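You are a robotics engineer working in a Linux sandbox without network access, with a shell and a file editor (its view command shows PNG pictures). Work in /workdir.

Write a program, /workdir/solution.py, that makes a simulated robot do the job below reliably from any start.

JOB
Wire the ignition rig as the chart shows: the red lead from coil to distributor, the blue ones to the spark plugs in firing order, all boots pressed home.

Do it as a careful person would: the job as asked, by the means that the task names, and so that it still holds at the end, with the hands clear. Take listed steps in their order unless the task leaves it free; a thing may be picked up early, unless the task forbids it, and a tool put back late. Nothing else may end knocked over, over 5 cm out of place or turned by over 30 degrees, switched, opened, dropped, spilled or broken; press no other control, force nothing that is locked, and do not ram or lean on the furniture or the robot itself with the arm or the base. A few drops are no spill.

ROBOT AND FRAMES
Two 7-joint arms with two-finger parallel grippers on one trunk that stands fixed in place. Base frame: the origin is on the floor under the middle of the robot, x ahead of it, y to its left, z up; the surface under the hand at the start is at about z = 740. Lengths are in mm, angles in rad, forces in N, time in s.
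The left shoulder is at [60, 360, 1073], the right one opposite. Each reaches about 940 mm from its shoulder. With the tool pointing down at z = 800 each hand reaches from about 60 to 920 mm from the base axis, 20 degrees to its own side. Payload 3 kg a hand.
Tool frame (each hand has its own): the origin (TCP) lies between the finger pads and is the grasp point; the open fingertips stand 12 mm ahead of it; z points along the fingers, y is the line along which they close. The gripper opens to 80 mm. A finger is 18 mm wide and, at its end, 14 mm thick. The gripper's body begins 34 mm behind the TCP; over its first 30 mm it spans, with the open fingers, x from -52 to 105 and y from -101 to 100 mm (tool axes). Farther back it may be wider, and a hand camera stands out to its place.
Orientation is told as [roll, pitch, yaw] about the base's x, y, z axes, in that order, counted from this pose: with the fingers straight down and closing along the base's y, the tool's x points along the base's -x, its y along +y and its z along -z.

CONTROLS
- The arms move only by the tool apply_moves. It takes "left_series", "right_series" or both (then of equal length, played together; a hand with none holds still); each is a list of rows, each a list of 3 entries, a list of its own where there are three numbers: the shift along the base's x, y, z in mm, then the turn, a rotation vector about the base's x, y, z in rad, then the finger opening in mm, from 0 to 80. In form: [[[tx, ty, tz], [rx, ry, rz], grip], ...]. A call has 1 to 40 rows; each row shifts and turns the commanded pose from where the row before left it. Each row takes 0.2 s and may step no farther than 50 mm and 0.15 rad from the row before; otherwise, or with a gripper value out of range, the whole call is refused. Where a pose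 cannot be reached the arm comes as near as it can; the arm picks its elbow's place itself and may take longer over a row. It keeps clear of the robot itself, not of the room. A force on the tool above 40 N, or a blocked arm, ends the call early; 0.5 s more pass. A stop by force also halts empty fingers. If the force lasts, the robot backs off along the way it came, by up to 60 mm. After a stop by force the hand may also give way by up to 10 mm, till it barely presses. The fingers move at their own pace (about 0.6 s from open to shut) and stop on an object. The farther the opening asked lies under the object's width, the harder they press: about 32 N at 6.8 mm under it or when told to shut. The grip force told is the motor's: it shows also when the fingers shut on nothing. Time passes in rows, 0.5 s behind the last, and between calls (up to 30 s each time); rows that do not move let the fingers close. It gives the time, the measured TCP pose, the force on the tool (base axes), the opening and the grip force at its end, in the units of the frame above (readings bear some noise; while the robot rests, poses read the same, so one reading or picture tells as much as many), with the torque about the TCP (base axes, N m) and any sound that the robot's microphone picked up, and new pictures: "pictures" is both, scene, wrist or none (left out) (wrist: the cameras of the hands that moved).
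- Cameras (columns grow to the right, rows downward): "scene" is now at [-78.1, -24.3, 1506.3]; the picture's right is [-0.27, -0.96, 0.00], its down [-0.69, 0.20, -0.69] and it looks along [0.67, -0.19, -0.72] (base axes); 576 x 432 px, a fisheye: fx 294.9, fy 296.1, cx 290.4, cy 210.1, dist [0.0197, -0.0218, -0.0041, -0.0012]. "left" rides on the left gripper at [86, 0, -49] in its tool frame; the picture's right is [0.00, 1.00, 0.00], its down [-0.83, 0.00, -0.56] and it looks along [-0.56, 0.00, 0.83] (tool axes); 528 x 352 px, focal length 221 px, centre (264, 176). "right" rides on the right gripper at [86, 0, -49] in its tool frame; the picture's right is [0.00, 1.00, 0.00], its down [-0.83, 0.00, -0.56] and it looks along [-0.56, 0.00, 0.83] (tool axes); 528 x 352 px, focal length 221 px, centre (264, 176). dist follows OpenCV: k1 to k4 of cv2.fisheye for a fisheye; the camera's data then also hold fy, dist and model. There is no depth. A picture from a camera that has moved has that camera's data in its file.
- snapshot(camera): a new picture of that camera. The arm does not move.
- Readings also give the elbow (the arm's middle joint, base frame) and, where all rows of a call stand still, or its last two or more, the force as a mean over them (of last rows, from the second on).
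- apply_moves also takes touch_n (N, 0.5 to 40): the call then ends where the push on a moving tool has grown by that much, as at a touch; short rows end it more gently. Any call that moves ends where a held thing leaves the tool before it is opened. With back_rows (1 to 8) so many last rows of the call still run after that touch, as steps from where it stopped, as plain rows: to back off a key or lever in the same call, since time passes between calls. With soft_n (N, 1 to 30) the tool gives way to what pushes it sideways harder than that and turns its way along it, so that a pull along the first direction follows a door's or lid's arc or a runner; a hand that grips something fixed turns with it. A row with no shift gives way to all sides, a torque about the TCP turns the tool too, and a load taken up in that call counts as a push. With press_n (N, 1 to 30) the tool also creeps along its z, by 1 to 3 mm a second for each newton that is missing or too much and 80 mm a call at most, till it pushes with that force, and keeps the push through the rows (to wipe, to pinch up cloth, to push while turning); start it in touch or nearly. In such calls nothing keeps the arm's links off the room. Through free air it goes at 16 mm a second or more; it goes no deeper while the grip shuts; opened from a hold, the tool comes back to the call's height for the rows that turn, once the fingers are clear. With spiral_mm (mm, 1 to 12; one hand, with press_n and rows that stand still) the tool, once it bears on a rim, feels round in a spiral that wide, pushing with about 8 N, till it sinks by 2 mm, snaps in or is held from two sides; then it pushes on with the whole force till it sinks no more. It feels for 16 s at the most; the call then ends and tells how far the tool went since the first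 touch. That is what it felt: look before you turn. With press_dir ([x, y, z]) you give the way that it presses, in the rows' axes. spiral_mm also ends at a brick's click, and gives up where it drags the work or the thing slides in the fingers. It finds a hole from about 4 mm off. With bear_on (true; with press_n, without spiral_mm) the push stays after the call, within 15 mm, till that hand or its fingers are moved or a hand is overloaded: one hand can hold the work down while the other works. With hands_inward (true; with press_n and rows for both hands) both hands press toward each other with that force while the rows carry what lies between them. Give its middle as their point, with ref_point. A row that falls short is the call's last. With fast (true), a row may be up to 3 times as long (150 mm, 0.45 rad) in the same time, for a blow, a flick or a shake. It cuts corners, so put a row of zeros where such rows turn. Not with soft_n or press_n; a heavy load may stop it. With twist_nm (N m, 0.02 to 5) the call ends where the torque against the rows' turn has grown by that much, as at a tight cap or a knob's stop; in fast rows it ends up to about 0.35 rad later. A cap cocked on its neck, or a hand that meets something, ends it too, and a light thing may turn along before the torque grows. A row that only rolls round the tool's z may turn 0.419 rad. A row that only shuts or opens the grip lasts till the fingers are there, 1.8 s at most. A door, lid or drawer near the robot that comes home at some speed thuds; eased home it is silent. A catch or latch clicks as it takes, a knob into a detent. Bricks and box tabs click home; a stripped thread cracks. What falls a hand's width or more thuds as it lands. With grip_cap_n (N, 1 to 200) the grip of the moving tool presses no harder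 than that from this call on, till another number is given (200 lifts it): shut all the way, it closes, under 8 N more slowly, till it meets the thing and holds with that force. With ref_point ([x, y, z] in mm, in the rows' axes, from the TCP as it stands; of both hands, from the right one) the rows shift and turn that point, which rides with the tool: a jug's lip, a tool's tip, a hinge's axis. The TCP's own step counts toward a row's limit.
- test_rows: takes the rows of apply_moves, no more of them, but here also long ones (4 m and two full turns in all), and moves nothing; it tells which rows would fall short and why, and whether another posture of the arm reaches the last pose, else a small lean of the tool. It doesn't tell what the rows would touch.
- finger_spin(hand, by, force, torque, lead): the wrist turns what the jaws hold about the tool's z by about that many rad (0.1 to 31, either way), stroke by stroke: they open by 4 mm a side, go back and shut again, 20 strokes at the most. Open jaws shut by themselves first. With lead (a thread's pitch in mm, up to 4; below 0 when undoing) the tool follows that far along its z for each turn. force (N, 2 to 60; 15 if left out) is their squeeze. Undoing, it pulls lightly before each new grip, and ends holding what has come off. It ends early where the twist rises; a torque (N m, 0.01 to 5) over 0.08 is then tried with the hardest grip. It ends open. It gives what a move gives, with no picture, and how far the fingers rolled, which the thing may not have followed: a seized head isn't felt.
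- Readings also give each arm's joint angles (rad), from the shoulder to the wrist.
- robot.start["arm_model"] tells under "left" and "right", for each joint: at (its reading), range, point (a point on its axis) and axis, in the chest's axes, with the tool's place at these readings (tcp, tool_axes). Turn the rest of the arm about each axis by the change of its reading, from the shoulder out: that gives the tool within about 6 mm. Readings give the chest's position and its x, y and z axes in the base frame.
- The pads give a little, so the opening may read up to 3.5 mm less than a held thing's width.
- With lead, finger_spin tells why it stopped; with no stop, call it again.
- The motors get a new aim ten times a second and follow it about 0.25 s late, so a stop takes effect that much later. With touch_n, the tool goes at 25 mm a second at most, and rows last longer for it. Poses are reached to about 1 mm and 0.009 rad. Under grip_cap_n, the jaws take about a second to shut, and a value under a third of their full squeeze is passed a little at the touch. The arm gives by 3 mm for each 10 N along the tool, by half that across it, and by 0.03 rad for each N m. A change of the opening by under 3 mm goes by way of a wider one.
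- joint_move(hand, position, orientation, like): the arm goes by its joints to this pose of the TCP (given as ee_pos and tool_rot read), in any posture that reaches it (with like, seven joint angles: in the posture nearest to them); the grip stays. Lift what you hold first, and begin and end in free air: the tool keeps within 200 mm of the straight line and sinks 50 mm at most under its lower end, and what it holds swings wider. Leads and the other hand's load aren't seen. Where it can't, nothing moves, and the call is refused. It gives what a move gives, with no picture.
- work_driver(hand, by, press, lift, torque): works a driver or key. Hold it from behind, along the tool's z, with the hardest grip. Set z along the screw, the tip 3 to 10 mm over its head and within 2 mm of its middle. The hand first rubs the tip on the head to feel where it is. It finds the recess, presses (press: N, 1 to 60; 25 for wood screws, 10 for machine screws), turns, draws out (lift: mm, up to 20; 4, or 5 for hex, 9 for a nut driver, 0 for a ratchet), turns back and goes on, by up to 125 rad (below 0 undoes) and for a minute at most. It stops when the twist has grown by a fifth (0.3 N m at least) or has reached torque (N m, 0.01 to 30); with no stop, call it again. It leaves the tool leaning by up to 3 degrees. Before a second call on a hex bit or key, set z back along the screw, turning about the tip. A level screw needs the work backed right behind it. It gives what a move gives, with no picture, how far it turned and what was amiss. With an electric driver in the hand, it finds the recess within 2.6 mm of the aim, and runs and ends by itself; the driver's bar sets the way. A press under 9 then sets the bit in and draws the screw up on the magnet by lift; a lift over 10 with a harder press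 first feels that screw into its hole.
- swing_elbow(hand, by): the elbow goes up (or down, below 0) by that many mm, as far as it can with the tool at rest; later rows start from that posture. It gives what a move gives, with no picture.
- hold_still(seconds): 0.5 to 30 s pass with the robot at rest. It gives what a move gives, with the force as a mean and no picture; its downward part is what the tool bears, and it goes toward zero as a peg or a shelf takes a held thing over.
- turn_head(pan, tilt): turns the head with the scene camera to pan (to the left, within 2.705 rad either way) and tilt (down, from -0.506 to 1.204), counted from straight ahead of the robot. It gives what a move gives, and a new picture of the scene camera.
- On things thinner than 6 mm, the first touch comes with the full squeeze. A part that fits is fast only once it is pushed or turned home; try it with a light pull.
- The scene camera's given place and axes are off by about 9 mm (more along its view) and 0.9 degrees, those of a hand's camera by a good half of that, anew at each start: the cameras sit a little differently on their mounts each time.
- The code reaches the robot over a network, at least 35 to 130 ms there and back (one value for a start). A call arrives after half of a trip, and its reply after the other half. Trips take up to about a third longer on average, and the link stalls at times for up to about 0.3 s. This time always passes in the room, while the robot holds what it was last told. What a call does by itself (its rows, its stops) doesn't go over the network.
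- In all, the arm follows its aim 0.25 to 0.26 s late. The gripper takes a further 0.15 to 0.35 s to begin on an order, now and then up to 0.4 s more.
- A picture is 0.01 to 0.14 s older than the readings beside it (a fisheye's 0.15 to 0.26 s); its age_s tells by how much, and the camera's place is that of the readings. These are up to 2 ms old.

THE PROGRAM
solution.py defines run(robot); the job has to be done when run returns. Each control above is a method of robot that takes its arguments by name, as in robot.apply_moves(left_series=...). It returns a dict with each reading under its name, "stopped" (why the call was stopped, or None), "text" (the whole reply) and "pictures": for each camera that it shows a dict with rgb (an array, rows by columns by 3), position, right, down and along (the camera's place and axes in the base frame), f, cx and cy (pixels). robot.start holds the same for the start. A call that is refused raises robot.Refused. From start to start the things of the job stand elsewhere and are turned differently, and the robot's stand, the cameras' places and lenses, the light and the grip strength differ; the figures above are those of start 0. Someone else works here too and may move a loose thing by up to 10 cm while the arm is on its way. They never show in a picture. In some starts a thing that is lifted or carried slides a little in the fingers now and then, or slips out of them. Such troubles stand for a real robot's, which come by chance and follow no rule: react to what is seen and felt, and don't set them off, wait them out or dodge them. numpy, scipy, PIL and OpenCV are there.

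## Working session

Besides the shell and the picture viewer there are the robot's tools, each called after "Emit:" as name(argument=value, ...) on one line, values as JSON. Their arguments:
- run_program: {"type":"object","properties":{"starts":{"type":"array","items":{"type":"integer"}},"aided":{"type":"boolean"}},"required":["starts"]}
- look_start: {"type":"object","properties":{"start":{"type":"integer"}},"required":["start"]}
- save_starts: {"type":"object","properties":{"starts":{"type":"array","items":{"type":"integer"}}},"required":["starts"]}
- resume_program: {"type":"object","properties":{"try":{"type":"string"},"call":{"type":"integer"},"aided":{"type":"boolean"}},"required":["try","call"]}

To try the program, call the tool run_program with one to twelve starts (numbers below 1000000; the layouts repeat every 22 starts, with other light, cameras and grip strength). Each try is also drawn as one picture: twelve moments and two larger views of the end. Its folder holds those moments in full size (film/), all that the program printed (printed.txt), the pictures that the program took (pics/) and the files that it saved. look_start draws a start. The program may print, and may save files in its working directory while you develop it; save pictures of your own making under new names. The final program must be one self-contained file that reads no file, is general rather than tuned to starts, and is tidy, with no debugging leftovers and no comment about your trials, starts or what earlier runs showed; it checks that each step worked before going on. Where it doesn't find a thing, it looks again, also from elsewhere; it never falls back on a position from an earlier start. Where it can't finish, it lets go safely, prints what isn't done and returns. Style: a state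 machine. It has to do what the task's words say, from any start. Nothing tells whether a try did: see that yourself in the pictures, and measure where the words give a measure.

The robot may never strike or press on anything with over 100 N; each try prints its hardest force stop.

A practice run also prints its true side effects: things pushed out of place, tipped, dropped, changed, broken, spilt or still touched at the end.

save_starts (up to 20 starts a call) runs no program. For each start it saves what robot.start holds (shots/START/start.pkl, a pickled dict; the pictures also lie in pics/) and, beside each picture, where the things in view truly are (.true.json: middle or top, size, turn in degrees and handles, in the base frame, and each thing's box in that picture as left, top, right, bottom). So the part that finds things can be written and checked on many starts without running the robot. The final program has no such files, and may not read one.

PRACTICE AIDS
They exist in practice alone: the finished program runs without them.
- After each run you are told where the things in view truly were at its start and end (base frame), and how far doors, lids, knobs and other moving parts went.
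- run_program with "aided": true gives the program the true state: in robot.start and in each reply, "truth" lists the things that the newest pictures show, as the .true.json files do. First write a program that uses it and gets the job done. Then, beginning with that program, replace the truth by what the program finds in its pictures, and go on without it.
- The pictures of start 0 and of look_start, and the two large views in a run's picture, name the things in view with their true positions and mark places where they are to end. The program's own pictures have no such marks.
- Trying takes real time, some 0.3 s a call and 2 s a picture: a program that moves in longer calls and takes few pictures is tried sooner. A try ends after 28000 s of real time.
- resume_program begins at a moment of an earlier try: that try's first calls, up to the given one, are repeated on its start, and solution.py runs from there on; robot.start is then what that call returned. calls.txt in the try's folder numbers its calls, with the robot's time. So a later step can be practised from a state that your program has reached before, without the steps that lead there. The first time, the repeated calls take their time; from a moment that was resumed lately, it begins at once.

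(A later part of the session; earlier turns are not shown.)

```bash
cd /workdir && cat src/40_view.py src/45_scene.py
```

```text
# ---------------------------------------------------------------- pictures

def blur(image, sigma):
    return cv2.GaussianBlur(image, (0, 0), sigma)


def sample(image, pixels):
    """The image's values at an array of (column, row); zero outside."""
    flat = np.float32(pixels).reshape(-1, 2)
    padded = np.pad(flat, ((0, -len(flat) % 512), (0, 0))).reshape(-1, 512, 2)
    values = cv2.remap(image, padded, None, cv2.INTER_LINEAR).reshape(-1, *image.shape[2:])
    return values[:len(flat)].reshape(pixels.shape[:-1] + image.shape[2:])


class Camera:
    """A hand's camera: its lens, its place on the tool and the colour in which it sees the table."""

    def __init__(self, picture, tool):
        self.f, self.centre = picture["f"], np.array([picture["cx"], picture["cy"]]) - 0.5
        axes = np.column_stack([picture["right"], picture["down"], picture["along"]])
        self.mount = Pose(tool.local(picture["position"]), turn(rotvec(tool.R.T @ axes)))
        self.white = np.array([150.0, 138.0, 121.0])

    def aimed(self, eye, target, down):
        """The tool's pose for a picture from `eye`."""
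        along = unit(target - eye)
        down = unit(across(down, along))
        R = np.column_stack([np.cross(down, along), down, along]) @ self.mount.R.T
        return Pose(eye - R @ self.mount.p, R)

    def balance(self, views, table_points):
        """Learns the table's colour from this camera's views of it."""
        colours = []
        for view in views:
            if view.camera is self:
                pixels = view.pixels(table_points)
                colours.append(sample(np.float32(view.rgb), pixels)[sample(view.unhidden, pixels) == 1])
        self.white = np.median(np.vstack(colours), 0)


class View:
    """A picture of a hand's camera, with the pose and opening of that hand."""

    def __init__(self, camera, tool, width, rgb):
        self.camera, self.tool, self.width, self.rgb = camera, tool, width, np.asarray(rgb)

    @property
    def eye(self):
        return Pose(self.tool.world(self.camera.mount.p), self.tool.R @ self.camera.mount.R)

    def pixels(self, points):
        seen = self.eye.local(points)
        return self.camera.centre + self.camera.f * seen[..., :2] / np.maximum(seen[..., 2:], 1)

    def scale(self, point):
        """Pixels to the millimetre at a point."""
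        return self.camera.f / self.eye.local(point)[2]

    @cached_property
    def unhidden(self):
        """Where the fingers do not cover the picture."""
        mask = np.ones(self.rgb.shape[:2], np.float32)
        for side in (1, -1):
            finger = [[x, side * (self.width / 2 + y), z] for x in (-11, 11)
                      for y, z in ((-2, 13), (17, 13), (-2, -11), (42, -34), (12, -34))]
            cv2.fillConvexPoly(mask, cv2.convexHull(np.int32(self.pixels(self.tool.world(finger)))), 0)
        return mask

    @cached_property
    def maps(self):
        """For each of the job's colours, two values a pixel: how much it shows, and how far it is not covered."""
        rgb = blur(np.float32(self.rgb), 0.6) * np.float32(140 / self.camera.white) + 4
        warm, cool = np.log(rgb[..., 0] / rgb[..., 1]), np.log(rgb[..., 2] / rgb[..., 1])
        light = rgb.max(2)
        reach = int(45 * self.camera.f / max(self.eye.p[2] - TABLE, 100))
        around = cv2.morphologyEx(blur(rgb[..., 1], 1.5), cv2.MORPH_CLOSE, np.ones((reach, reach), np.uint8))
        neutral = ramp(np.maximum(np.abs(warm), np.abs(cool - 0.1)), 0.3, 0.17)
        dark = ramp(light / around + warm - cool, 0.58, 0.28) * neutral
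        shown = {"blue": ramp(cool, 0.17, 0.6),
                 "red": ramp(warm + 3 * np.minimum(cool, 0), 0.2, 0.8),
                 "orange": ramp(warm, 0.25, 0.45) * ramp(-cool - 0.45 * warm, 0.0, 0.14),
                 "brown": ramp(warm, 0.3, 0.5) * ramp(-cool, 0.5, 0.4),
                 "black": np.minimum(dark, cv2.dilate(cv2.erode(dark, None), None, iterations=2))}
        covers = {"blue": ["orange"], "red": ["blue"], "orange": ["blue"], "brown": [], "black": ["orange", "blue", "red"]}
        maps = {}
        for colour, values in shown.items():
            cover = cv2.dilate(np.max([0 * values] + [shown[other] for other in covers[colour]], 0), None)
            maps[colour] = np.dstack([values, np.maximum(values, 1 - 0.8 * cover)]) * self.unhidden[..., None]
        return maps


def spot_tower_tips(view, tips):
    """Where a picture shows the brass tips that are expected at these points."""
    rgb = np.float32(view.rgb)
    brass = (rgb[..., 1] - rgb[..., 2]) / (blur(rgb[..., 1], 6) + 25)
    size = 2.2 * view.scale(tips[0])
    spots = blur(brass, size / 1.3) - blur(brass, size * 1.3)
    tried = view.pixels(tips) + grid(range(-25, 26), range(-25, 26))[:, None]
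    pattern = tried[np.sort(sample(spots, tried), 1)[:, :3].sum(1).argmax()]
    fine = np.arange(-3, 3.01, 0.5)
    tried = pattern[:, None] + grid(fine, fine)
    values = sample(spots, tried)
    peak = values.max(1, keepdims=True)
    weights = np.maximum(values - 0.8 * peak, 1e-9)
    return (weights[..., None] * tried).sum(1) / weights.sum(1, keepdims=True)


def calibrate(views, frame):
    """Fits the cameras' mounts and the rig's frame to the tower tips; gives the frame and the misfit in pixels."""
    cameras = list({id(view.camera): view.camera for view in views}.values())
    mounts = [camera.mount for camera in cameras]
    tips = np.array([[*at, Rig.TOWER_HEIGHT] for at in Rig.TOWERS.values()])
    spread = np.r_[20, 20, 1, 0.2, ([5] * 3 + [0.01] * 3) * len(cameras)]

    def apply(x):
        x = x * spread
        for camera, mount, change in zip(cameras, mounts, x[4:].reshape(-1, 6)):
            camera.mount = Pose(mount.p + change[:3], turn(change[3:]) @ mount.R)
        return Pose(frame.p + x[:3], turn(UP * x[3]) @ frame.R)

    def misfit(x):
        points = apply(x).world(tips)
        return np.array([view.pixels(points) for view in views]) - spotted

    x = np.zeros(len(spread))
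    for _ in range(2):
        spotted = np.array([spot_tower_tips(view, apply(x).world(tips)) for view in views])
        x = least_squares(lambda x: np.r_[misfit(x).ravel(), 0.1 * x], x, loss="soft_l1", f_scale=0.3).x
    return apply(x), np.median(norm(misfit(x)))


# ---------------------------------------------------------------- finding boots and cables

def outline(mould, mouths, axes, eye, grown):
    """Points on the outlines, as seen from `eye`, of boots that are larger all round by `grown`."""
    mouths, axes = mouths[:, None], axes[:, None]
    sideways = unit(np.cross(axes, mouths - eye))
    hither = np.cross(axes, sideways)
    from_behind = np.sign(np.sum(axes * (mouths - eye), -1, keepdims=True))
    back = np.linspace(2, mould.length - 2, 9)[:, None]
    radius = np.interp(back, [mould.length - 9, mould.length], [mould.radius, 4.9]) + grown
    angle = np.linspace(0.5, np.pi - 0.5, 6)[:, None]
    rim, neck = (np.cos(angle) * sideways + np.sin(angle) * way for way in (from_behind * hither, hither))
    return np.concatenate([mouths - back * axes + radius * sideways, mouths - back * axes - radius * sideways,
                           mouths + grown * axes + (mould.radius + grown / 2) * rim,
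                           mouths - (mould.length + grown) * axes + (4.2 - 0.7 * from_behind) * neck[:, 1:-1]], 1)


def climb(score, spread, rounds=10):
    """The change, of about this spread, that scores best; score(changes, progress) rates many at once."""
    random, best, spread = np.random.default_rng(0), np.zeros(len(spread)), np.diag(np.square(spread, dtype=float))
    for step in range(rounds):
        tried = random.multivariate_normal(best, spread, 200)
        elite = tried[np.argsort(score(tried, step / (rounds - 1)))[-25:]]
        best, spread = elite.mean(0), 0.2 * spread + 0.8 * (elite - best).T @ (elite - best) / len(elite)
    return best, float(score(best[None], 1)[0])


class Scene:
    """What several views show together."""

    STEP = 6.0
    BENDS = np.vstack([[0, 0]] + [size * level(a)[:2] for size, count in ((0.07, 6), (0.18, 8), (0.36, 8))
                                  for a in np.arange(count) * 2 * np.pi / count + size])

    def __init__(self, views):
        self.views = views

    def support(self, colour, points):
        """The share of the views that show this colour at each point, of those in which nothing covers it."""
        sums = sum(sample(view.maps[colour], view.pixels(points)) for view in self.views)
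        return sums[..., 0] / np.maximum(sums[..., 1], min(len(self.views), 2))

    def contrast(self, mould, mouths, axes, blurred=0.0):
        """How sharply the views show the outlines of these boots, from 0 to 1."""
        total, count = 0, 1e-6
        for view in self.views:
            scale = max(view.scale(mouths[0]), 0.1)
            inner, outer = (sample(view.maps[mould.colour], view.pixels(
                outline(mould, mouths, axes, view.eye.p, way * max(1.5 / scale, 4 * blurred)))) for way in (-1, 1))
            seen = scale * np.minimum(inner[..., 1], outer[..., 1]).mean(0)
            total, count = total + (inner - outer)[..., 0] @ seen, count + seen.sum()
        return total / count

    def fit(self, guess, spread=3.0):
        """The boot that fits the views best near a guess, and how well."""
        mould = guess.mould

        def changed(x):
            axes = unit(guess.axis + across(x[:, 3:], guess.axis))
            return guess.middle + x[:, :3] + axes * mould.length / 2, axes

        def score(x, progress):
            mouths, axes = changed(x)
            lowest = mouths[:, 2] - np.maximum(axes[:, 2], 0) * (mould.length - 9) - mould.radius
            unlikely = np.interp(lowest - TABLE, (-20, 0, 10), (0.6, 0, 0.04)) + 0.15 * np.abs(axes[:, 2])
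            return self.contrast(mould, mouths, axes, 1 - progress) - unlikely

        x, quality = climb(score, [spread] * 3 + [0.15] * 3, 12)
        mouths, axes = changed(x[None])
        return Boot(mould, mouths[0], axes[0]), quality

    def cable_at(self, boot):
        """The colour of a boot's cable, and how clearly it shows."""
        behind = np.arange(5, 26, 5)
        around = np.multiply.outer(1.5 + behind / 10, across(grid(*[(-1, 0, 1)] * 3), boot.axis))
        points = boot.behind_mouth(boot.mould.length + behind)[:, None] + around
        return max(((colour, self.support(colour, points).max(1).mean())
                    for colour in (("blue", "red") if boot.mould is BLACK else ("blue",))), key=lambda option: option[1])

    def boot_near(self, guess):
        """The boot near a guess, either way round, with the colour of its cable; None where there is none."""
        found = []
        for way in (guess, Boot(guess.mould, guess.tail, -guess.axis)):
            if way is guess or self.cable_at(way)[1] > 0.25:
                boot, quality = self.fit(way)
                colour, clear = self.cable_at(boot)
                if quality > 0.3 and clear > np.interp(quality, (0.4, 0.65), (0.3, 0.1)):
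                    found.append((quality + 0.3 * clear, (boot, colour)))
        return max(found, key=lambda option: option[0], default=(0, None))[1]

    def shortfall(self, post):
        """How far the mouth of a boot on this post stands short of home, and how clearly there is one."""
        home, shortfalls, total, count = post.seated(), np.arange(-4, post.mould.depth, 0.5), 0, 1e-6
        for view in self.views:
            sight = unit(view.eye.p - home.mouth)
            hither = across(sight, post.axis)
            rim = post.mould.radius * unit(hither + np.outer([-0.5, 0, 0.5], np.cross(hither, post.axis)))
            image = view.maps["orange"] if post.mould is ORANGE else -view.maps["brown"]  # black boots go on brown posts
            inner, outer = (sample(image, view.pixels(home.behind_mouth(shortfalls + by)[:, None] + rim)) for by in (2.5, -2.5))
            seen = (sight @ post.axis < 0) * sample(view.unhidden, view.pixels(home.mouth[None]))[0]
            seen *= (norm(hither) * view.scale(home.mouth)) ** 2
            total, count = total + seen * (inner - outer)[..., 0].mean(1), count + seen
        return np.average(shortfalls, weights=np.maximum(total - 0.7 * total.max(), 1e-9)), total.max() / count

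    def ajar(self, post):
        """The boot that sits on this post without being home, if there is one."""
        shortfall, clear = self.shortfall(post)
        boot, upright = replace(post.seated(), mouth=post.seated().behind_mouth(shortfall)), post.name in Rig.TOWERS
        shown = self.support(post.mould.colour, boot.behind_mouth(np.arange(4, 23, 6))).mean()
        if clear < 0.4 or shortfall < (4.5 if upright else 2) or shown < (0.2 if upright else 0.5):
            return None
        return boot if upright else replace(self.fit(boot)[0], post=post.name)

    def distributor(self):
        """The place on the table under the brown cap, and how clearly it shows."""
        xs, ys = np.arange(400, 950, 3), np.arange(-550, 350, 3)
        cells = grid(xs, ys, [TABLE + 85])
        brown = self.support("brown", cells).reshape(len(xs), len(ys))
        radius = 3 * np.hypot(*np.mgrid[-22:23, -22:23])
        disc, ring = radius < 38, (radius > 52) & (radius < 66)
        scores = cv2.filter2D(brown, -1, disc / disc.sum() - ring / ring.sum())
        return cells[scores.argmax()] - 85 * UP, scores.max()

    def loose_boots(self, rig, seated):
        """All boots that lie on the table or on other leads, each with the colour of its cable."""
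        cells = rig.frame.world(np.vstack([grid(range(-420, 130, 3), range(-560, 710, 3), (9, 20)),
                                           grid(range(-200, -35, 3), range(-160, 320, 3), (38, 55))]))
        cells = cells[rig.tree.query(cells, distance_upper_bound=12)[0] > 11]
        axes = np.array([level(a) for a in np.arange(24) * np.pi / 12])
        found = []
        for mould, least in ((ORANGE, 0.4), (BLACK, 0.6)):
            middles = cells[self.support(mould.colour, cells) > least]
            half = mould.length / 2

            def along(colour, offsets):
                points = middles[:, None, None] + np.array(offsets)[:, None] * axes[:, None]
                return self.support(colour, points).mean(2)

            if not len(middles):
                continue
            cable = np.maximum(*(along(colour, [-half - 6, -half - 12]) for colour in ("blue", "red")))
            scores = along(mould.colour, np.linspace(4 - half, half - 4, 5)) ** 2 * np.minimum(cable, 0.4 + cable / 5)
            while scores.max() > least / 4:
                i, j = np.unravel_index(scores.argmax(), scores.shape)
                seen = self.boot_near(Boot(mould, middles[i] + half * axes[j], axes[j]))
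                scores[norm(middles - middles[i]) < 12] = 0
                known = seated + [other for other, _ in found]
                if seen and all(norm(seen[0].middle - other.middle) > 13 for other in known):
                    found.append(seen)
                    scores[cdist(middles[:, :2], seen[0].balls()[:, :2]).min(1) < 12] = 0
        return found

    def pair_up(self, colour, boots, far_boots, floor, doubt):
        """The leads that join these boots, each with its cost; doubt(boot, far_boot) adds to a pair's cost."""
        if not boots or not far_boots:
            return []
        halves = {boot: self.trace(colour, boot, LEAD_LENGTH / 2, floor) for boot in {*boots, *far_boots}}
        joins = [[join(halves[a], halves[b]) for b in far_boots] for a in boots]
        costs = np.array([[min(cost, 60) + doubt(a, b) for b, (cost, _) in zip(far_boots, row)]
                          for a, row in zip(boots, joins)])
        return [(Lead(colour, boots[i], far_boots[j], self.centred(colour, joins[i][j][1])), costs[i, j])
                for i, j in zip(*linear_sum_assignment(costs))]

    def centred(self, colour, path):
        """A traced path, moved into the middle of its cable."""
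        ways = unit(np.gradient(path, axis=0))
        sideways = unit(np.cross(ways, [0.01, 0.02, 1]))
        offsets = grid(range(-4, 5), range(-10, 11)) @ np.stack([sideways, np.cross(ways, sideways)], 1)
        weights = self.support(colour, path[:, None] + offsets)[..., None] ** 6 + 1e-4
        return path + gaussian_filter1d((weights * offsets).sum(1) / weights.sum(1), 1, axis=0)

    def follow(self, colour, boot, floor, known):
        """The lead that begins at a boot and is none of the known ones, with its far boot put where the cable ends."""
        mould = ORANGE if colour == "blue" and boot.mould is BLACK else BLACK
        taken = cKDTree(np.vstack([boot.mouth] + [lead.balls()[:, :3] for lead in known]))
        paths, costs = self.trace(colour, boot, LEAD_LENGTH - mould.length, floor, taken)
        axes = unit(paths[:, -1] - paths[:, -4])
        beyond = paths[:, -1:] + np.array([[14], [22], [30]]) * axes[:, None]
        costs = (costs + np.maximum(paths[:, -1, 2] - TABLE - 70, 0) + 8 * (taken.query(beyond)[0] < 8).mean(1)
                 + 6 * (self.support(colour, beyond) - self.support(mould.colour, beyond)).mean(1))
        path, axis = paths[costs.argmin()], axes[costs.argmin()]
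        lead = Lead(colour, boot, Boot(mould, path[-1] + mould.length * axis, axis, seen=False), self.centred(colour, path))
        return lead.reversed() if mould is ORANGE else lead

    def trace(self, colour, boot, length, floor, taken=None):
        """Ways that a boot's cable may take, to this length from the mouth: their points and what each costs."""
        points, ways, costs = boot.tail[None], -boot.axis[None], np.zeros(1)
        paths = points[:, None]
        for _ in range(round((length - boot.mould.length) / self.STEP)):
            first = unit(np.cross(ways, [0.01, 0.02, 1]))
            ways = unit(ways[:, None] + self.BENDS @ np.stack([first, np.cross(ways, first)], 1))
            points = points[:, None] + self.STEP * ways
            sunk = np.maximum(floor(points) + CABLE_RADIUS - 1 - points[..., 2], 0)
            costs = costs[:, None] + 2 * (1 - self.support(colour, points)) ** 2 + 4 * (self.BENDS ** 2).sum(1) + 0.3 * sunk
            if taken:
                costs = costs + 0.3 * (taken.query(points, distance_upper_bound=7)[0] < 7)
            points, ways, costs = points.reshape(-1, 3), ways.reshape(-1, 3), costs.ravel()
            keep = np.argsort(costs)
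            keep = keep[costs[keep] < costs.min() + 12]
            keep = keep[first_in_cells(points[keep] + 10 * ways[keep], 2.5)]
            keep = np.union1d(keep[:150], keep[first_in_cells(points[keep] + 10 * ways[keep], 6)[:250]])
            points, ways, costs = points[keep], ways[keep], costs[keep]
            paths = np.concatenate([paths[keep // len(self.BENDS)], points[:, None]], 1)
        return paths, costs - costs.min()


def first_in_cells(points, size):
    """The index of the first point in each cube of this size, in order."""
    return np.sort(np.unique(np.round(points / size) @ [1, 1e3, 1e6], return_index=True)[1])


def join(half, other):
    """The cost and the points of the best cable made of two traced halves."""
    (a, a_costs), (b, b_costs) = half, other
    a_ways, b_ways = unit(a[:, -1] - a[:, -2])[:, None], unit(b[:, -2] - b[:, -1])
    apart = b[:, -1] - a[:, -1, None]
    aside = norm(across(apart, unit(a_ways + b_ways)))
    costs = a_costs[:, None] + b_costs + (norm(apart) / 12) ** 2 + (aside / 4) ** 2 + 4 * norm(a_ways - b_ways) ** 2
    i, j = np.unravel_index(costs.argmin(), costs.shape)
    return costs[i, j], np.vstack([a[i, :-1], (a[i, -1] + b[j, -1]) / 2, b[j, -2::-1]])
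```

```bash
cd /workdir && cat src/50_arm.py src/60_errands.py
```

```text
# ---------------------------------------------------------------- the arms

class Link:
    """The robot and its newest readings."""

    def __init__(self, robot):
        self.robot, self.readings = robot, robot.start

    def call(self, control, **arguments):
        try:
            reply = getattr(self.robot, control)(**arguments)
        except self.robot.Refused as refusal:
            raise Refusal("%s was refused: %s" % (control, refusal))
        if control != "snapshot":
            self.readings = reply
        return reply


def easiest_route(layers, costs):
    """One posture from each layer, each close to the one before, at the least cost; None where there is no such."""
    total, links = costs[0], []
    for before, layer, own in zip(layers, layers[1:], costs[1:]):
        step = cdist(layer, before)
        totals = total + np.where(step < 0.9, 6 * step ** 2, np.inf)
        total = own + totals.min(1)
        links.append(totals.argmin(1))
        if np.isinf(total).all():
            return None
    picks = [total.argmin()]
    for link in reversed(links):
        picks.insert(0, link[picks[0]])
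    return np.array([layer[i] for layer, i in zip(layers, picks)])


class Arm:
    """Plans and makes the moves of one arm."""

    FLIP = np.diag([-1.0, 1.0, -1.0])
    MARKS = np.array([[0, 0, 0], [0, 100, -40], [0, -100, -40], [90, 0, -50]])
    REST = np.array([-0.1, -1.1, 0.0, 2.85, 0.0, 1.2, -1.6])

    def __init__(self, link, name):
        self.link, self.name, self.side = link, name, SIDE[name]
        start = link.robot.start
        chest = Pose(np.array(start["chest position"]), np.array(start["chest axes"]).T)
        self.joints = Kinematics(start["arm_model"][name], chest)
        self.camera = Camera(start["pictures"][name], self.pose)
        self.opening, self.rest = 80.0, self.REST.copy()

    def reading(self, what):
        return np.array(self.link.readings["%s_%s" % (self.name, what)], float)

    @property
    def pose(self):
        return Pose(self.reading("ee_pos"), Rotation.from_euler("xyz", self.reading("tool_rot")).as_matrix() @ self.FLIP)

    @property
    def q(self):
        return self.reading("joint angles")

    @property
    def width(self):
        return float(self.reading("width"))

    @property
    def tug(self):
        """The force on the hand, but for an upward push."""
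        return norm(np.minimum(self.reading("force"), [np.inf, np.inf, 0]))

    def balls(self):
        """This arm as an obstacle to the other one."""
        links = self.joints.forward(self.q[None])[2]
        return np.vstack([balls(links, LINK_RADIUS + 20), balls(self.pose.world(HAND_BALLS[:, :3]), HAND_BALLS[:, 3] + 20)])

    def picture(self):
        rgb = self.link.call("snapshot", camera=self.name)["pictures"][self.name]["rgb"]
        return View(self.camera, self.pose, self.width, rgb)

    # -- planning

    def choices(self, pose, width, obstacles):
        """The postures that reach a pose within its slack without touching anything, and what each costs."""
        found, costs = [np.zeros((0, 7))], [np.zeros(0)]
        steps = int(pose.slack / 0.22)
        for pitch in 0.22 * np.arange(-steps, steps + 1):
            pitched = Pose(pose.p, pose.R @ turn([0, pitch, 0]))
            gap = obstacles.hand_gap(pitched, width)
            q = self.joints.postures(pitched) if gap > 0 else []
            if len(q):
                room = obstacles.gap(self.joints.forward(q)[2]).min(1) - LINK_RADIUS
                cost = self.joints.strain(q) + 3 * pitch ** 2 + 0.05 * (max(25 - gap, 0) + np.maximum(60 - room, 0))
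                if obstacles.soft and steps:
                    cost += 0.1 * max(15 - obstacles.soft.hand_gap(pitched, width), 0)
                found.append(q[room > 12])
                costs.append(cost[room > 12])
        return np.vstack(found), np.concatenate(costs)

    def plan(self, legs, width, obstacles, from_here=True):
        """The easiest postures along legs (lists of poses), one array a leg, or None where there are none."""
        starts = [self.pose if from_here else legs[0][0]] + [leg[-1] for leg in legs]
        layers = [(-1, self.q[None], np.zeros(1))] if from_here else []
        for number, leg in enumerate(legs):
            for pose in subdivide([starts[number]] + leg):
                layers.append((number, *self.choices(pose, width, obstacles)))
                if not len(layers[-1][1]):
                    return None
        for pauses in (1, 4):  # with pauses, the elbow has time to swing round
            numbers, postures, costs = zip(*(layer for layer in layers for _ in range(pauses)))
            route = easiest_route(postures, costs)
            if route is not None:
                return [route[np.equal(numbers, number)] for number in range(len(legs))]
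        return None

    def marks(self, q):
        p, R, _ = self.joints.forward(q)
        return p[:, None] + self.MARKS @ R.transpose(0, 2, 1)

    # -- moving

    def place(self, pose, like=None):
        """Goes to a pose by the joints or, where that is refused and the pose is near, along a straight line."""
        before = self.tug
        try:
            reply = self.link.call("joint_move", hand=self.name, position=pose.p.tolist(),
                                   orientation=Rotation.from_matrix(pose.R @ self.FLIP).as_euler("xyz").tolist(),
                                   like=(self.q if like is None else like).tolist())
        except Refusal:
            if np.greater(self.pose.gap(pose), (60, 0.5)).any():
                raise
            reply = self.shift(pose.p - self.pose.p, 6, rotvec(pose.R @ self.pose.R.T))
            if not reply["stopped"] and self.pose.gap(pose)[0] > 6:
                raise
        if reply["stopped"] or self.tug > max(before + 1, 6):
            raise Snag(reply["stopped"] or "the %s hand is caught on something" % self.name)

    def follow(self, route, obstacles, stride=700):
        """Goes through planned postures, leaving out those that an even joint move passes closely enough."""
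        route = np.vstack([self.q, route])
        poses = [self.joints.pose(q) for q in route]
        allowed = np.clip([obstacles.hand_gap(pose, self.width) / 2 for pose in poses], 4, 25)
        i = 0
        while i < len(route) - 1:
            j = i + 1
            while (j < len(route) - 1 and norm(poses[j + 1].p - poses[i].p) < stride
                   and self.passes(route[i:j + 2], allowed[i:j + 2])):
                j += 1
            try:
                self.place(poses[j], route[j])
                i = j
            except Refusal:
                if j == i + 1:
                    raise
                stride = 0

    def retrace(self, route, obstacles):
        """Goes back to the beginning of a route that it has followed part of the way."""
        nearest = norm(route - self.q).argmin()
        self.follow(route[max(nearest - 1, 0)::-1], obstacles)

    def passes(self, route, allowed):
        even = self.marks(np.linspace(route[0], route[-1], 12 * len(route)))
        return (norm(even[:, None] - self.marks(route)).max(2).min(0) < allowed).all()

    def swing_to(self, goal, obstacles):
        """Changes posture high over the table, along the shortest of many bowed joint paths that is free."""
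        start = self.q
        if np.abs(goal - start).max() < 0.06:
            return
        stops = int(np.abs(goal - start).max() / 1.2) + 1
        share = np.linspace(0, 1, 8 * stops + 1)[:, None]
        for count in (1, 600):
            bows = np.random.default_rng(0).normal(size=(count, 1, 7)) * np.linspace(0, 0.8, count)[:, None, None]
            paths = start + share * (goal - start) + 4 * share * (1 - share) * bows
            p, R, links = self.joints.forward(paths.reshape(-1, 7))
            points = np.concatenate([links, p[:, None] + HAND_BALLS[:, :3] @ R.transpose(0, 2, 1)], 1)
            radii = np.r_[[LINK_RADIUS] * links.shape[1], HAND_BALLS[:, 3]]
            room = (np.minimum(obstacles.gap(points), points[..., 2] - CLEAR + 100) - radii).min(1).reshape(count, -1)
            free = (room.min(1) > min(room[0, 0], room[0, -1], 35) - 10) & (self.joints.leeway(paths).min((1, 2)) > 0)
            if free.any():
                length = norm(np.diff(p.reshape(count, -1, 3), axis=1)).sum(1) + 200 * norm(bows[:, 0])
                stride = 8 if count == 1 else 4
                for q in paths[np.where(free, length, np.inf).argmin(), stride::stride]:
                    self.place(self.joints.pose(q), q)
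                return
        raise Setback("the %s arm finds no free way to change its posture" % self.name)

    def look(self, eye, target, obstacles, roll=0.0):
        """Takes a picture of the target from a place high over the table."""
        best = (np.inf, None)
        for swivel in (0, 0.5, -0.5, 1.0, -1.0, 1.5, -1.5):
            pose = self.camera.aimed(eye, target, level(swivel - self.side * (np.pi / 2 + roll)))
            q, cost = self.choices(pose, self.width, obstacles)
            if len(q):
                cost = cost + swivel ** 2 + 0.1 * ((q - self.q) ** 2).sum(1)
                best = min(best, (cost.min(), q[cost.argmin()]), key=lambda option: option[0])
        if best[1] is None:
            raise Setback("the %s camera cannot get to %s" % (self.name, np.round(eye)))
        self.swing_to(best[1], obstacles)
        return self.picture()

    def way_out(self, away, obstacles):
        """Postures that lead up from the table: first as near to `away` as is free of leads, then straight up."""
        pose, ways = self.pose, []
        for by in [away, 60 * UP] + [30 * UP + reach * level(angle) for reach in (70, 140) for angle in np.arange(8) * np.pi / 4]:
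            way = [pose.shifted(by, 0.25), pose.shifted(by).at_height(CLEAR - 50, 0.7)]
            soft = obstacles.soft or obstacles
            crowding = sum(max(3 - soft.hand_gap(step, self.width), 0) for step in subdivide([pose] + way, 20))
            ways.append((crowding + norm(by - away) / 3, way))
        for _, way in sorted(ways, key=lambda option: option[0]):
            routes = self.plan([way], self.width, obstacles)
            if routes:
                return np.vstack([self.q, routes[0]])
        return None

    def withdraw(self, away, obstacles):
        """Backs away, rises clear of the table and goes to rest. Where a lead hooks it, it goes back and round it."""
        if self.tug > 4:
            self.grip(max(self.opening, 45))
        for _ in range(4):
            if self.pose.p[2] > CLEAR - 60:
                break
            route = self.way_out(away, obstacles)
            if route is None:
                self.shift(UP * 70, 10, touch_n=10)
                continue
            try:
                self.follow(route, obstacles, stride=110)
            except Snag:
                away = 140 * unit(across(np.cross(self.reading("wrist_torque"), self.reading("force")), UP)) + 20 * UP
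                self.grip(max(self.opening, 30))
                self.retrace(route, obstacles)
        self.swing_to(self.rest, obstacles)

    def shift(self, by, rows=1, swing=(0, 0, 0), **options):
        series = [[np.divide(by, rows).tolist(), np.divide(swing, rows).tolist(), self.opening]] * rows
        return self.link.call("apply_moves", **{self.name + "_series": series}, **options)

    def grip(self, opening):
        self.opening = float(opening)
        return self.shift([0, 0, 0])


# ---------------------------------------------------------------- ways to move a lead

HANG = np.array([-88.0, 75.0, -335.0])  # from a boot held level to the lead's free end, where it curls to the left


@dataclass(frozen=True)
class Grip:
    """How a hand holds a rod: it leans back, with its camera toward the rod's end (facing 1) or away from it (-1)."""
    lean: float
    facing: int

    def axes(self, ahead, side=UP):
        side = unit(across(side, ahead))
        x = self.facing * (np.cos(self.lean) * ahead + np.sin(self.lean) * side)
        z = np.sin(self.lean) * ahead - np.cos(self.lean) * side
        return np.column_stack([x, np.cross(z, x), z])


TOWER_GRIP = Grip(0.72, 1)
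BOOT_GRIPS = Grip(0.35, 1), Grip(0.2, -1), Grip(0.05, 1), TOWER_GRIP
CABLE_GRIPS = Grip(0.05, 1), Grip(0.05, -1)


@dataclass
class Hold:
    """A way to grip a lead: by its boot, or by the cable some way `back` from where the boot would be held."""
    lead: Lead
    grip: Grip
    back: float
    pose: Pose
    opening: float
    side: np.ndarray  # from where the fingers come
    swerve: np.ndarray = 0.0  # how far the hand goes aside as it rises

    @classmethod
    def on_boot(cls, lead, grip, side=UP):
        boot = lead.boot
        pose = Pose(boot.behind_mouth(boot.mould.hold) + side * 7.5, grip.axes(boot.axis, side))
        return cls(lead, grip, 0.0, pose.at_height(max(pose.p[2], TABLE + 16)), 2 * boot.mould.radius + 8, side)

    @classmethod
    def on_cable(cls, lead, index, grip):
        pose = Pose(lead.path[index], grip.axes(unit(across(lead.path[index - 2] - lead.path[index + 2], UP))))
        back = lead.boot.mould.length - lead.boot.mould.hold + index * Scene.STEP
        return cls(lead, grip, back, pose.at_height(max(pose.p[2] + 6, TABLE + 13.1)), 19.0, UP)

    @property
    def hang(self):
        """From the hand to the free end of the lifted lead, with x along the part that is held."""
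        return HANG * (1, self.lead.curl, 1) if not self.back else np.array([-15, 0, HANG[2] + 0.6 * self.back])

    def lift(self):
        return [self.pose.shifted(self.side * 45 + self.swerve / 2),
                self.pose.shifted(UP * 150 - 100 * across(self.pose.R[:, 2], UP) + self.swerve, 0.45)]

    def hoist(self, goal, hand):
        """The way on which the lead, hanging free, gets to a pose; a wide turn takes the camera round the outside."""
        halfway = self.pose.toward(goal, 0.5).R
        if self.pose.gap(goal)[1] > 2 and halfway[1, 0] * SIDE[hand] < 0:
            halfway = turn(UP * np.pi) @ halfway
        return self.lift() + [Pose(self.lift()[-1].p, halfway).at_height(TABLE - self.hang[2] + 80, 0.7), goal]


@dataclass
class Errand:
    """One pick and place: the hand goes along `legs`, then seats the boot on the post or else lays it down."""
    kind: str
    cost: float
    hand: str
    hold: Hold
    legs: list
    post: Post = None
    parking: dict = field(default_factory=dict)  # for the post on which the lead is left half-wired, its free end's place
    routes: list = None  # the arm's postures on the two legs of the approach and on the others

    def approach(self):
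        above, aslant = self.hold.lift()
        return [[Pose(aslant.p, self.legs[0][:3][-1].R).at_height(CLEAR + 20, 0.7), aslant], [above]]


class Errands:
    """Thinks up errands for the leads as they lie now."""

    # Where a lead's free end waits (x, and y from its post): apart from the others and from the later arches.
    PARKING = {"coil": (-185, -165), "plug 1": (-215, -180), "plug 2": (-285, -185),
               "plug 3": (-245, -180), "plug 4": (-285, -185)}
    # From which sides a hand can come to a tower, in degrees; the way round decides where the lead will arch.
    SIDES = {"centre": (-90, -105), "near left": (90, 105, 75), "far left": (-260, 100, -245, 115),
             "far right": (-95, -110), "near right": (-90, -105)}
    LOOP, SPLAY = 38, 125  # half the width between a laid lead's boots: as a rule, and when it is turned over
    ROLLS = (1.45, 1.2), (1.2, 1.1), (1.0, 1.0)  # of a hand that turns a lead over: as the free end lands, and at last

    def __init__(self, rig, leads, hard, misses):
        self.rig, self.leads, self.hard, self.misses = rig, leads, hard, misses

    def others(self, lead):
        return [other.balls() for other in self.leads if lead.far_boot not in (other.boot, other.far_boot)]

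    def crowding(self, hold, own=True):
        """How far the hand would push into leads on its way to a hold; endless where it would touch the rig."""
        poses = [hold.pose] + subdivide([hold.pose, hold.pose.shifted(hold.side * 20)] + hold.lift(), 21)
        if min(self.hard.hand_gap(pose, hold.opening) for pose in poses) < 1.5:
            return np.inf
        mine = hold.lead.balls()
        held = norm(mine[:, :3] - hold.pose.p).argmin()
        mine = mine[own & (np.abs(np.arange(len(mine)) - held) > 7)]
        leads = Obstacles(self.others(hold.lead) + [mine], self.hard.wall)
        pinched = hold.back and leads.tree.query(hold.pose.world([0, 0, 10]))[0] < 14  # along with the cable
        return max(2 - min(leads.hand_gap(pose, hold.opening) for pose in poses), 0) + 10 * pinched

    def overhang(self, hold):
        """How far a loose boot would knock into the plugs or the coil as it is lifted."""
        boot, rise = hold.lead.boot, hold.lift()[0].p - hold.pose.p
        way = boot.behind_mouth(np.array([4, 20]))[:, None] + np.outer([0.5, 0.75, 1], rise)
        return max(boot.mould.radius + 3 - self.hard.gap(way).min(), 0)

    def holds(self, lead, grips, indices=()):
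        """The best holds, each with its cost: on a lead's boot with these grips, or on these points of its cable."""
        on_table = self.rig.frame.local(lead.path)[:, 0] > Rig.NEAR_EDGE - 25
        options = [(0.5 * rank, Hold.on_boot(lead, grip)) for rank, grip in enumerate(grips) if lead.boot.seen]
        options += [(2 + index / 10, Hold.on_cable(lead, index, grip))
                    for index in indices if on_table[index] for grip in CABLE_GRIPS]
        rated = []
        for cost, hold in options:
            cost += sum(3 for miss in self.misses if norm(miss - hold.pose.p) < 10)
            swerving = replace(hold, swerve=-50 * self.rig.ahead)
            straight, aslant = (self.crowding(way) + self.overhang(way) for way in (hold, swerving))
            rated += [(cost + straight, hold)] + [(cost + aslant + 0.5, swerving)] * bool(aslant + 0.5 < straight)
        return sorted((option for option in rated if np.isfinite(option[0])), key=lambda option: option[0])[:7]

    def to_tower(self, lead, name):
        """Errands that seat the lead's near boot on a tower of the distributor."""
        post, start = self.rig.posts[name], np.degrees(angle_about(UP, self.rig.ahead, lead.boot.axis))
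        for cost, hold in self.holds(lead, [TOWER_GRIP]):
            for rank, degrees in enumerate(self.SIDES[name]):
                side = self.rig.heading(degrees)
                R, halfway = hold.grip.axes(post.axis, side), hold.grip.axes(unit(self.rig.heading((start + degrees) / 2) - UP))
                way = self.way_to_tower(hold, halfway, Pose(post.tip - R @ hold.pose.local(lead.boot.mouth), R), side)
                awkward = 0.3 * rank + 2 * (abs(degrees - start) > 200)
                yield Errand("seat", cost + awkward, "left" if side[1] > 0 else "right", hold, [way], post)

    def way_to_tower(self, hold, halfway, goal, side):
        """Comes to the tower from the side, so that leads over it are nudged away and not trapped under the boot."""
        world, ahead = self.rig.frame.world, self.rig.ahead
        if hold.lead.colour == "red":
            way = [hold.lift()[0], Pose(world([-150, -170, 150]), halfway, 0.7), goal.shifted(70 * (side + UP - ahead), 0.45)]
        elif side[1] > 0:
            way = hold.lift() + [Pose(world([-140, 100, 250]), halfway, 0.7), goal.shifted(60 * side + 100 * UP, 0.25)]
        else:
            way = hold.lift() + [Pose(world([-190, -40, 260]), halfway, 0.7), goal.shifted(35 * side + 90 * UP - 50 * ahead, 0.45)]
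        return way + [goal.shifted(35 * side + 20 * UP), goal.shifted(10 * UP)]

    def to_plug(self, lead, name):
        """Errands that lift the lead off the table, set its free end down where it is to wait, and seat its near boot."""
        rig, post, hand = self.rig, self.rig.posts[name], "right" if name == "coil" else "left"
        row = (0, rig.frame.local(post.tip)[1], 0)
        for (cost, hold), short in itertools.product(self.holds(lead, BOOT_GRIPS), (0, 25, 50)):
            R = hold.grip.axes(post.axis)
            goal = Pose(post.tip - R @ hold.pose.local(lead.boot.mouth), R)
            parking = np.add((*self.PARKING[name], 0), (0, short, 0))
            over = parking - turn(UP * np.radians(-20)) @ hold.hang
            way = [Pose(rig.frame.world(np.add(place, row)), hold.grip.axes(rig.heading(degrees)), slack)
                   for place, degrees, slack in ((over + 60 * UP, -20, 0), (over, -20, 0),
                                                 (over + (0, 55, -110), -20, 0), ((-135, -35, 130), -10, 0))]
            legs = [hold.hoist(way[0], hand), way[1:] + [goal.shifted(40 * (UP - rig.ahead)), goal.shifted(-15 * rig.ahead)]]
            yield Errand("seat", 1.5 * cost + short / 15 + 2 * (hold.grip.facing < 0), hand, hold, legs, post,
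                         {name: rig.frame.world(parking + row)})

    def anew(self, lead):
        """Errands that take a boot which is not home on its post, draw it back and seat it again."""
        post = self.rig.posts[lead.boot.post]
        ways = [(TOWER_GRIP, self.rig.heading(degrees)) for degrees in self.SIDES.get(post.name, ())]
        for grip, side in ways or [(grip, UP) for grip in BOOT_GRIPS]:
            hold, R = Hold.on_boot(lead, grip, side), grip.axes(post.axis, side)
            goal = Pose(post.tip - R @ hold.pose.local(lead.boot.mouth), R)
            hand = "right" if post.name == "coil" or side[1] < -0.5 else "left"
            yield Errand("seat anew", self.crowding(hold), hand, hold, [[hold.pose, goal]], post)

    def intrusion(self, points):
        """How far points reach into the ground in front of the plugs, over which the wired leads come to lie."""
        x, y, _ = np.moveaxis(self.rig.frame.local(points), -1, 0)
        return (np.interp(x, (-220, -110), (305, 255)) - y).max(-1)

    def slots(self, lead, half_width):
        """Free places for a loose lead, each with its cost: for a blue one far to the left, for the red one right."""
        rig, blue = self.rig, lead.colour == "blue"
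        loop = grid(range(-235, 26, 20), np.linspace(-1, 1, 7), [0])
        loop[:, 1] *= np.interp(loop[:, 0], (-200, 0), (self.LOOP, half_width))
        places = rig.frame.world(grid(range(-110, -9, 25), range(100, 631, 10) if blue else range(-380, -239, 20), [0]))
        R = rig.frame.R @ turn(UP * (0 if blue else -0.3))
        ground = places[:, None] + loop @ R.T
        free = cKDTree(np.vstack(self.others(lead) + [rig.balls])[:, :2]).query(ground[..., :2])[0]
        costs = 0.3 * (np.where(loop[:, 0] > -40, 40, 20) - free).max(1, initial=0)
        x, y, _ = np.moveaxis(rig.frame.local(ground), -1, 0)
        if blue:
            limit = Rig.LEFT_EDGE - (170 if lead.crossed else 45)  # a crossed lead may fall open to either side
            costs += 0.5 * np.maximum(y.max(1) - limit, 0) + 3 * (self.intrusion(ground) > -10) + (limit - y.max(1)) / 150
        else:
            costs += np.hypot(x.mean(1) + 170, y.mean(1) + 240) / 150
        costs -= x.mean(1) / 300
        return [(costs[i], Pose(places[i], R)) for i in np.argsort(costs)[:6]]

    def sprawls(self, lead):
        """Whether a blue lead would leave much more room for the others if it were laid aside anew."""
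        return self.slots(lead, self.LOOP)[0][1].p[1] - lead.path[:, 1].min() > self.LOOP + 25

    def to_side(self, lead, purpose="aside"):
        """Errands that lay a loose lead beside the rig. A crossed one only falls open when lifted by its upper leg."""
        slots, hand = self.slots(lead, self.LOOP), "left" if lead.colour == "blue" else "right"
        for end in (lead, lead.reversed()):
            kind = "uncross %+d" % end.curl if lead.crossed else purpose
            awkward = 5 * end.pinned if lead.crossed else 1.5 * (end is not lead)
            for (cost, hold), (extra, slot) in itertools.product(self.holds(end, BOOT_GRIPS, range(3, 18, 2)), slots):
                skew = 0 if lead.crossed else angle_about(UP, lead.ahead, hold.grip.facing * hold.pose.R[:, 0])
                slot = Pose(slot.world([-hold.back, 0, 0]), slot.R @ turn(UP * np.clip(skew, -0.25, 0.25) * (abs(skew) > 0.12)))
                down = Pose(slot.world([0, -self.LOOP * end.curl, 19]), hold.grip.axes(slot.R[:, 0]))
                over = Pose(slot.world((hold.back - 15, 30 * end.curl, 0) - hold.hang), down.R, 0.25)
                legs = [hold.hoist(over.shifted(UP * 60, 0.25), hand), [over, down.shifted(UP * 40), down]]
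                idle = not lead.crossed and norm(down.p - hold.pose.p) < 25
                yield Errand(kind, cost + awkward + extra + 6 * idle, hand, hold, legs)

    def turn_over(self, lead):
        """Errands that lay a blue lead on its other side: the hand rolls it and spreads its legs the other way round."""
        curl, holds, slots = lead.curl, self.holds(lead, BOOT_GRIPS), self.slots(lead, self.SPLAY)
        for (cost, hold), (extra, slot), rolls in itertools.product(holds, slots, self.ROLLS):
            first, last = (turn(-curl * roll * ahead) @ hold.grip.axes(ahead)
                           for roll, ahead in zip(rolls, (slot.R @ level(-0.6 * curl), slot.R @ level(0.4 * curl))))
            over = Pose(slot.world([-15, -(self.SPLAY + 40) * curl, -HANG[2]]), first, 0.25)
            down = Pose(slot.world([-50, self.SPLAY * curl, 78 * rolls[1]]), last)
            legs = [hold.hoist(over.shifted(UP * 60, 0.25), "left"), [over, down.shifted(UP * 40), down]]
            yield Errand("turn over by %.1f" % rolls[0], cost + extra + 3 * (self.ROLLS[0][0] - rolls[0]), "left", hold, legs)

    def to_free_spot(self, lead):
        """Errands that draw the free end of a half-wired lead to where a leaning hand can take its boot."""
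        rig, post, spots = self.rig, lead.far_boot.post, []
        for x, y in grid(range(-265, -139, 25), range(-235, -159, 25)):
            axis = rig.heading(0.3 * x - 8)
            place = rig.frame.world([x, rig.frame.local(rig.posts[post].tip)[1] + y, BLACK.radius])
            boot = Boot(BLACK, place + BLACK.hold * axis, axis)
            if norm(place - lead.boot.middle) > 25:
                crowding = self.crowding(replace(Hold.on_boot(replace(lead, boot=boot), TOWER_GRIP), opening=40), own=False)
                spots.append((0.5 * crowding + norm(np.subtract((x, y), self.PARKING[post])) / 100, boot))
        spots = sorted(spots, key=lambda option: option[0])[:4]
        for (cost, hold), (extra, boot), hand in itertools.product(self.holds(lead, CABLE_GRIPS, range(3, 34, 2)), spots, SIDE):
            down = Pose(boot.behind_mouth(BLACK.hold + hold.back) + UP * 14, hold.grip.axes(boot.axis))
            lift = UP * min(60 + hold.back, 290 - hold.back)  # the boot hangs free, and the cable stays slack
            yield Errand("draw by cable" if hold.back else "draw", 0.6 * cost + extra, hand, hold,
                         [[hold.pose.shifted(lift), down.shifted(lift), down]], parking={post: boot.middle})
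```

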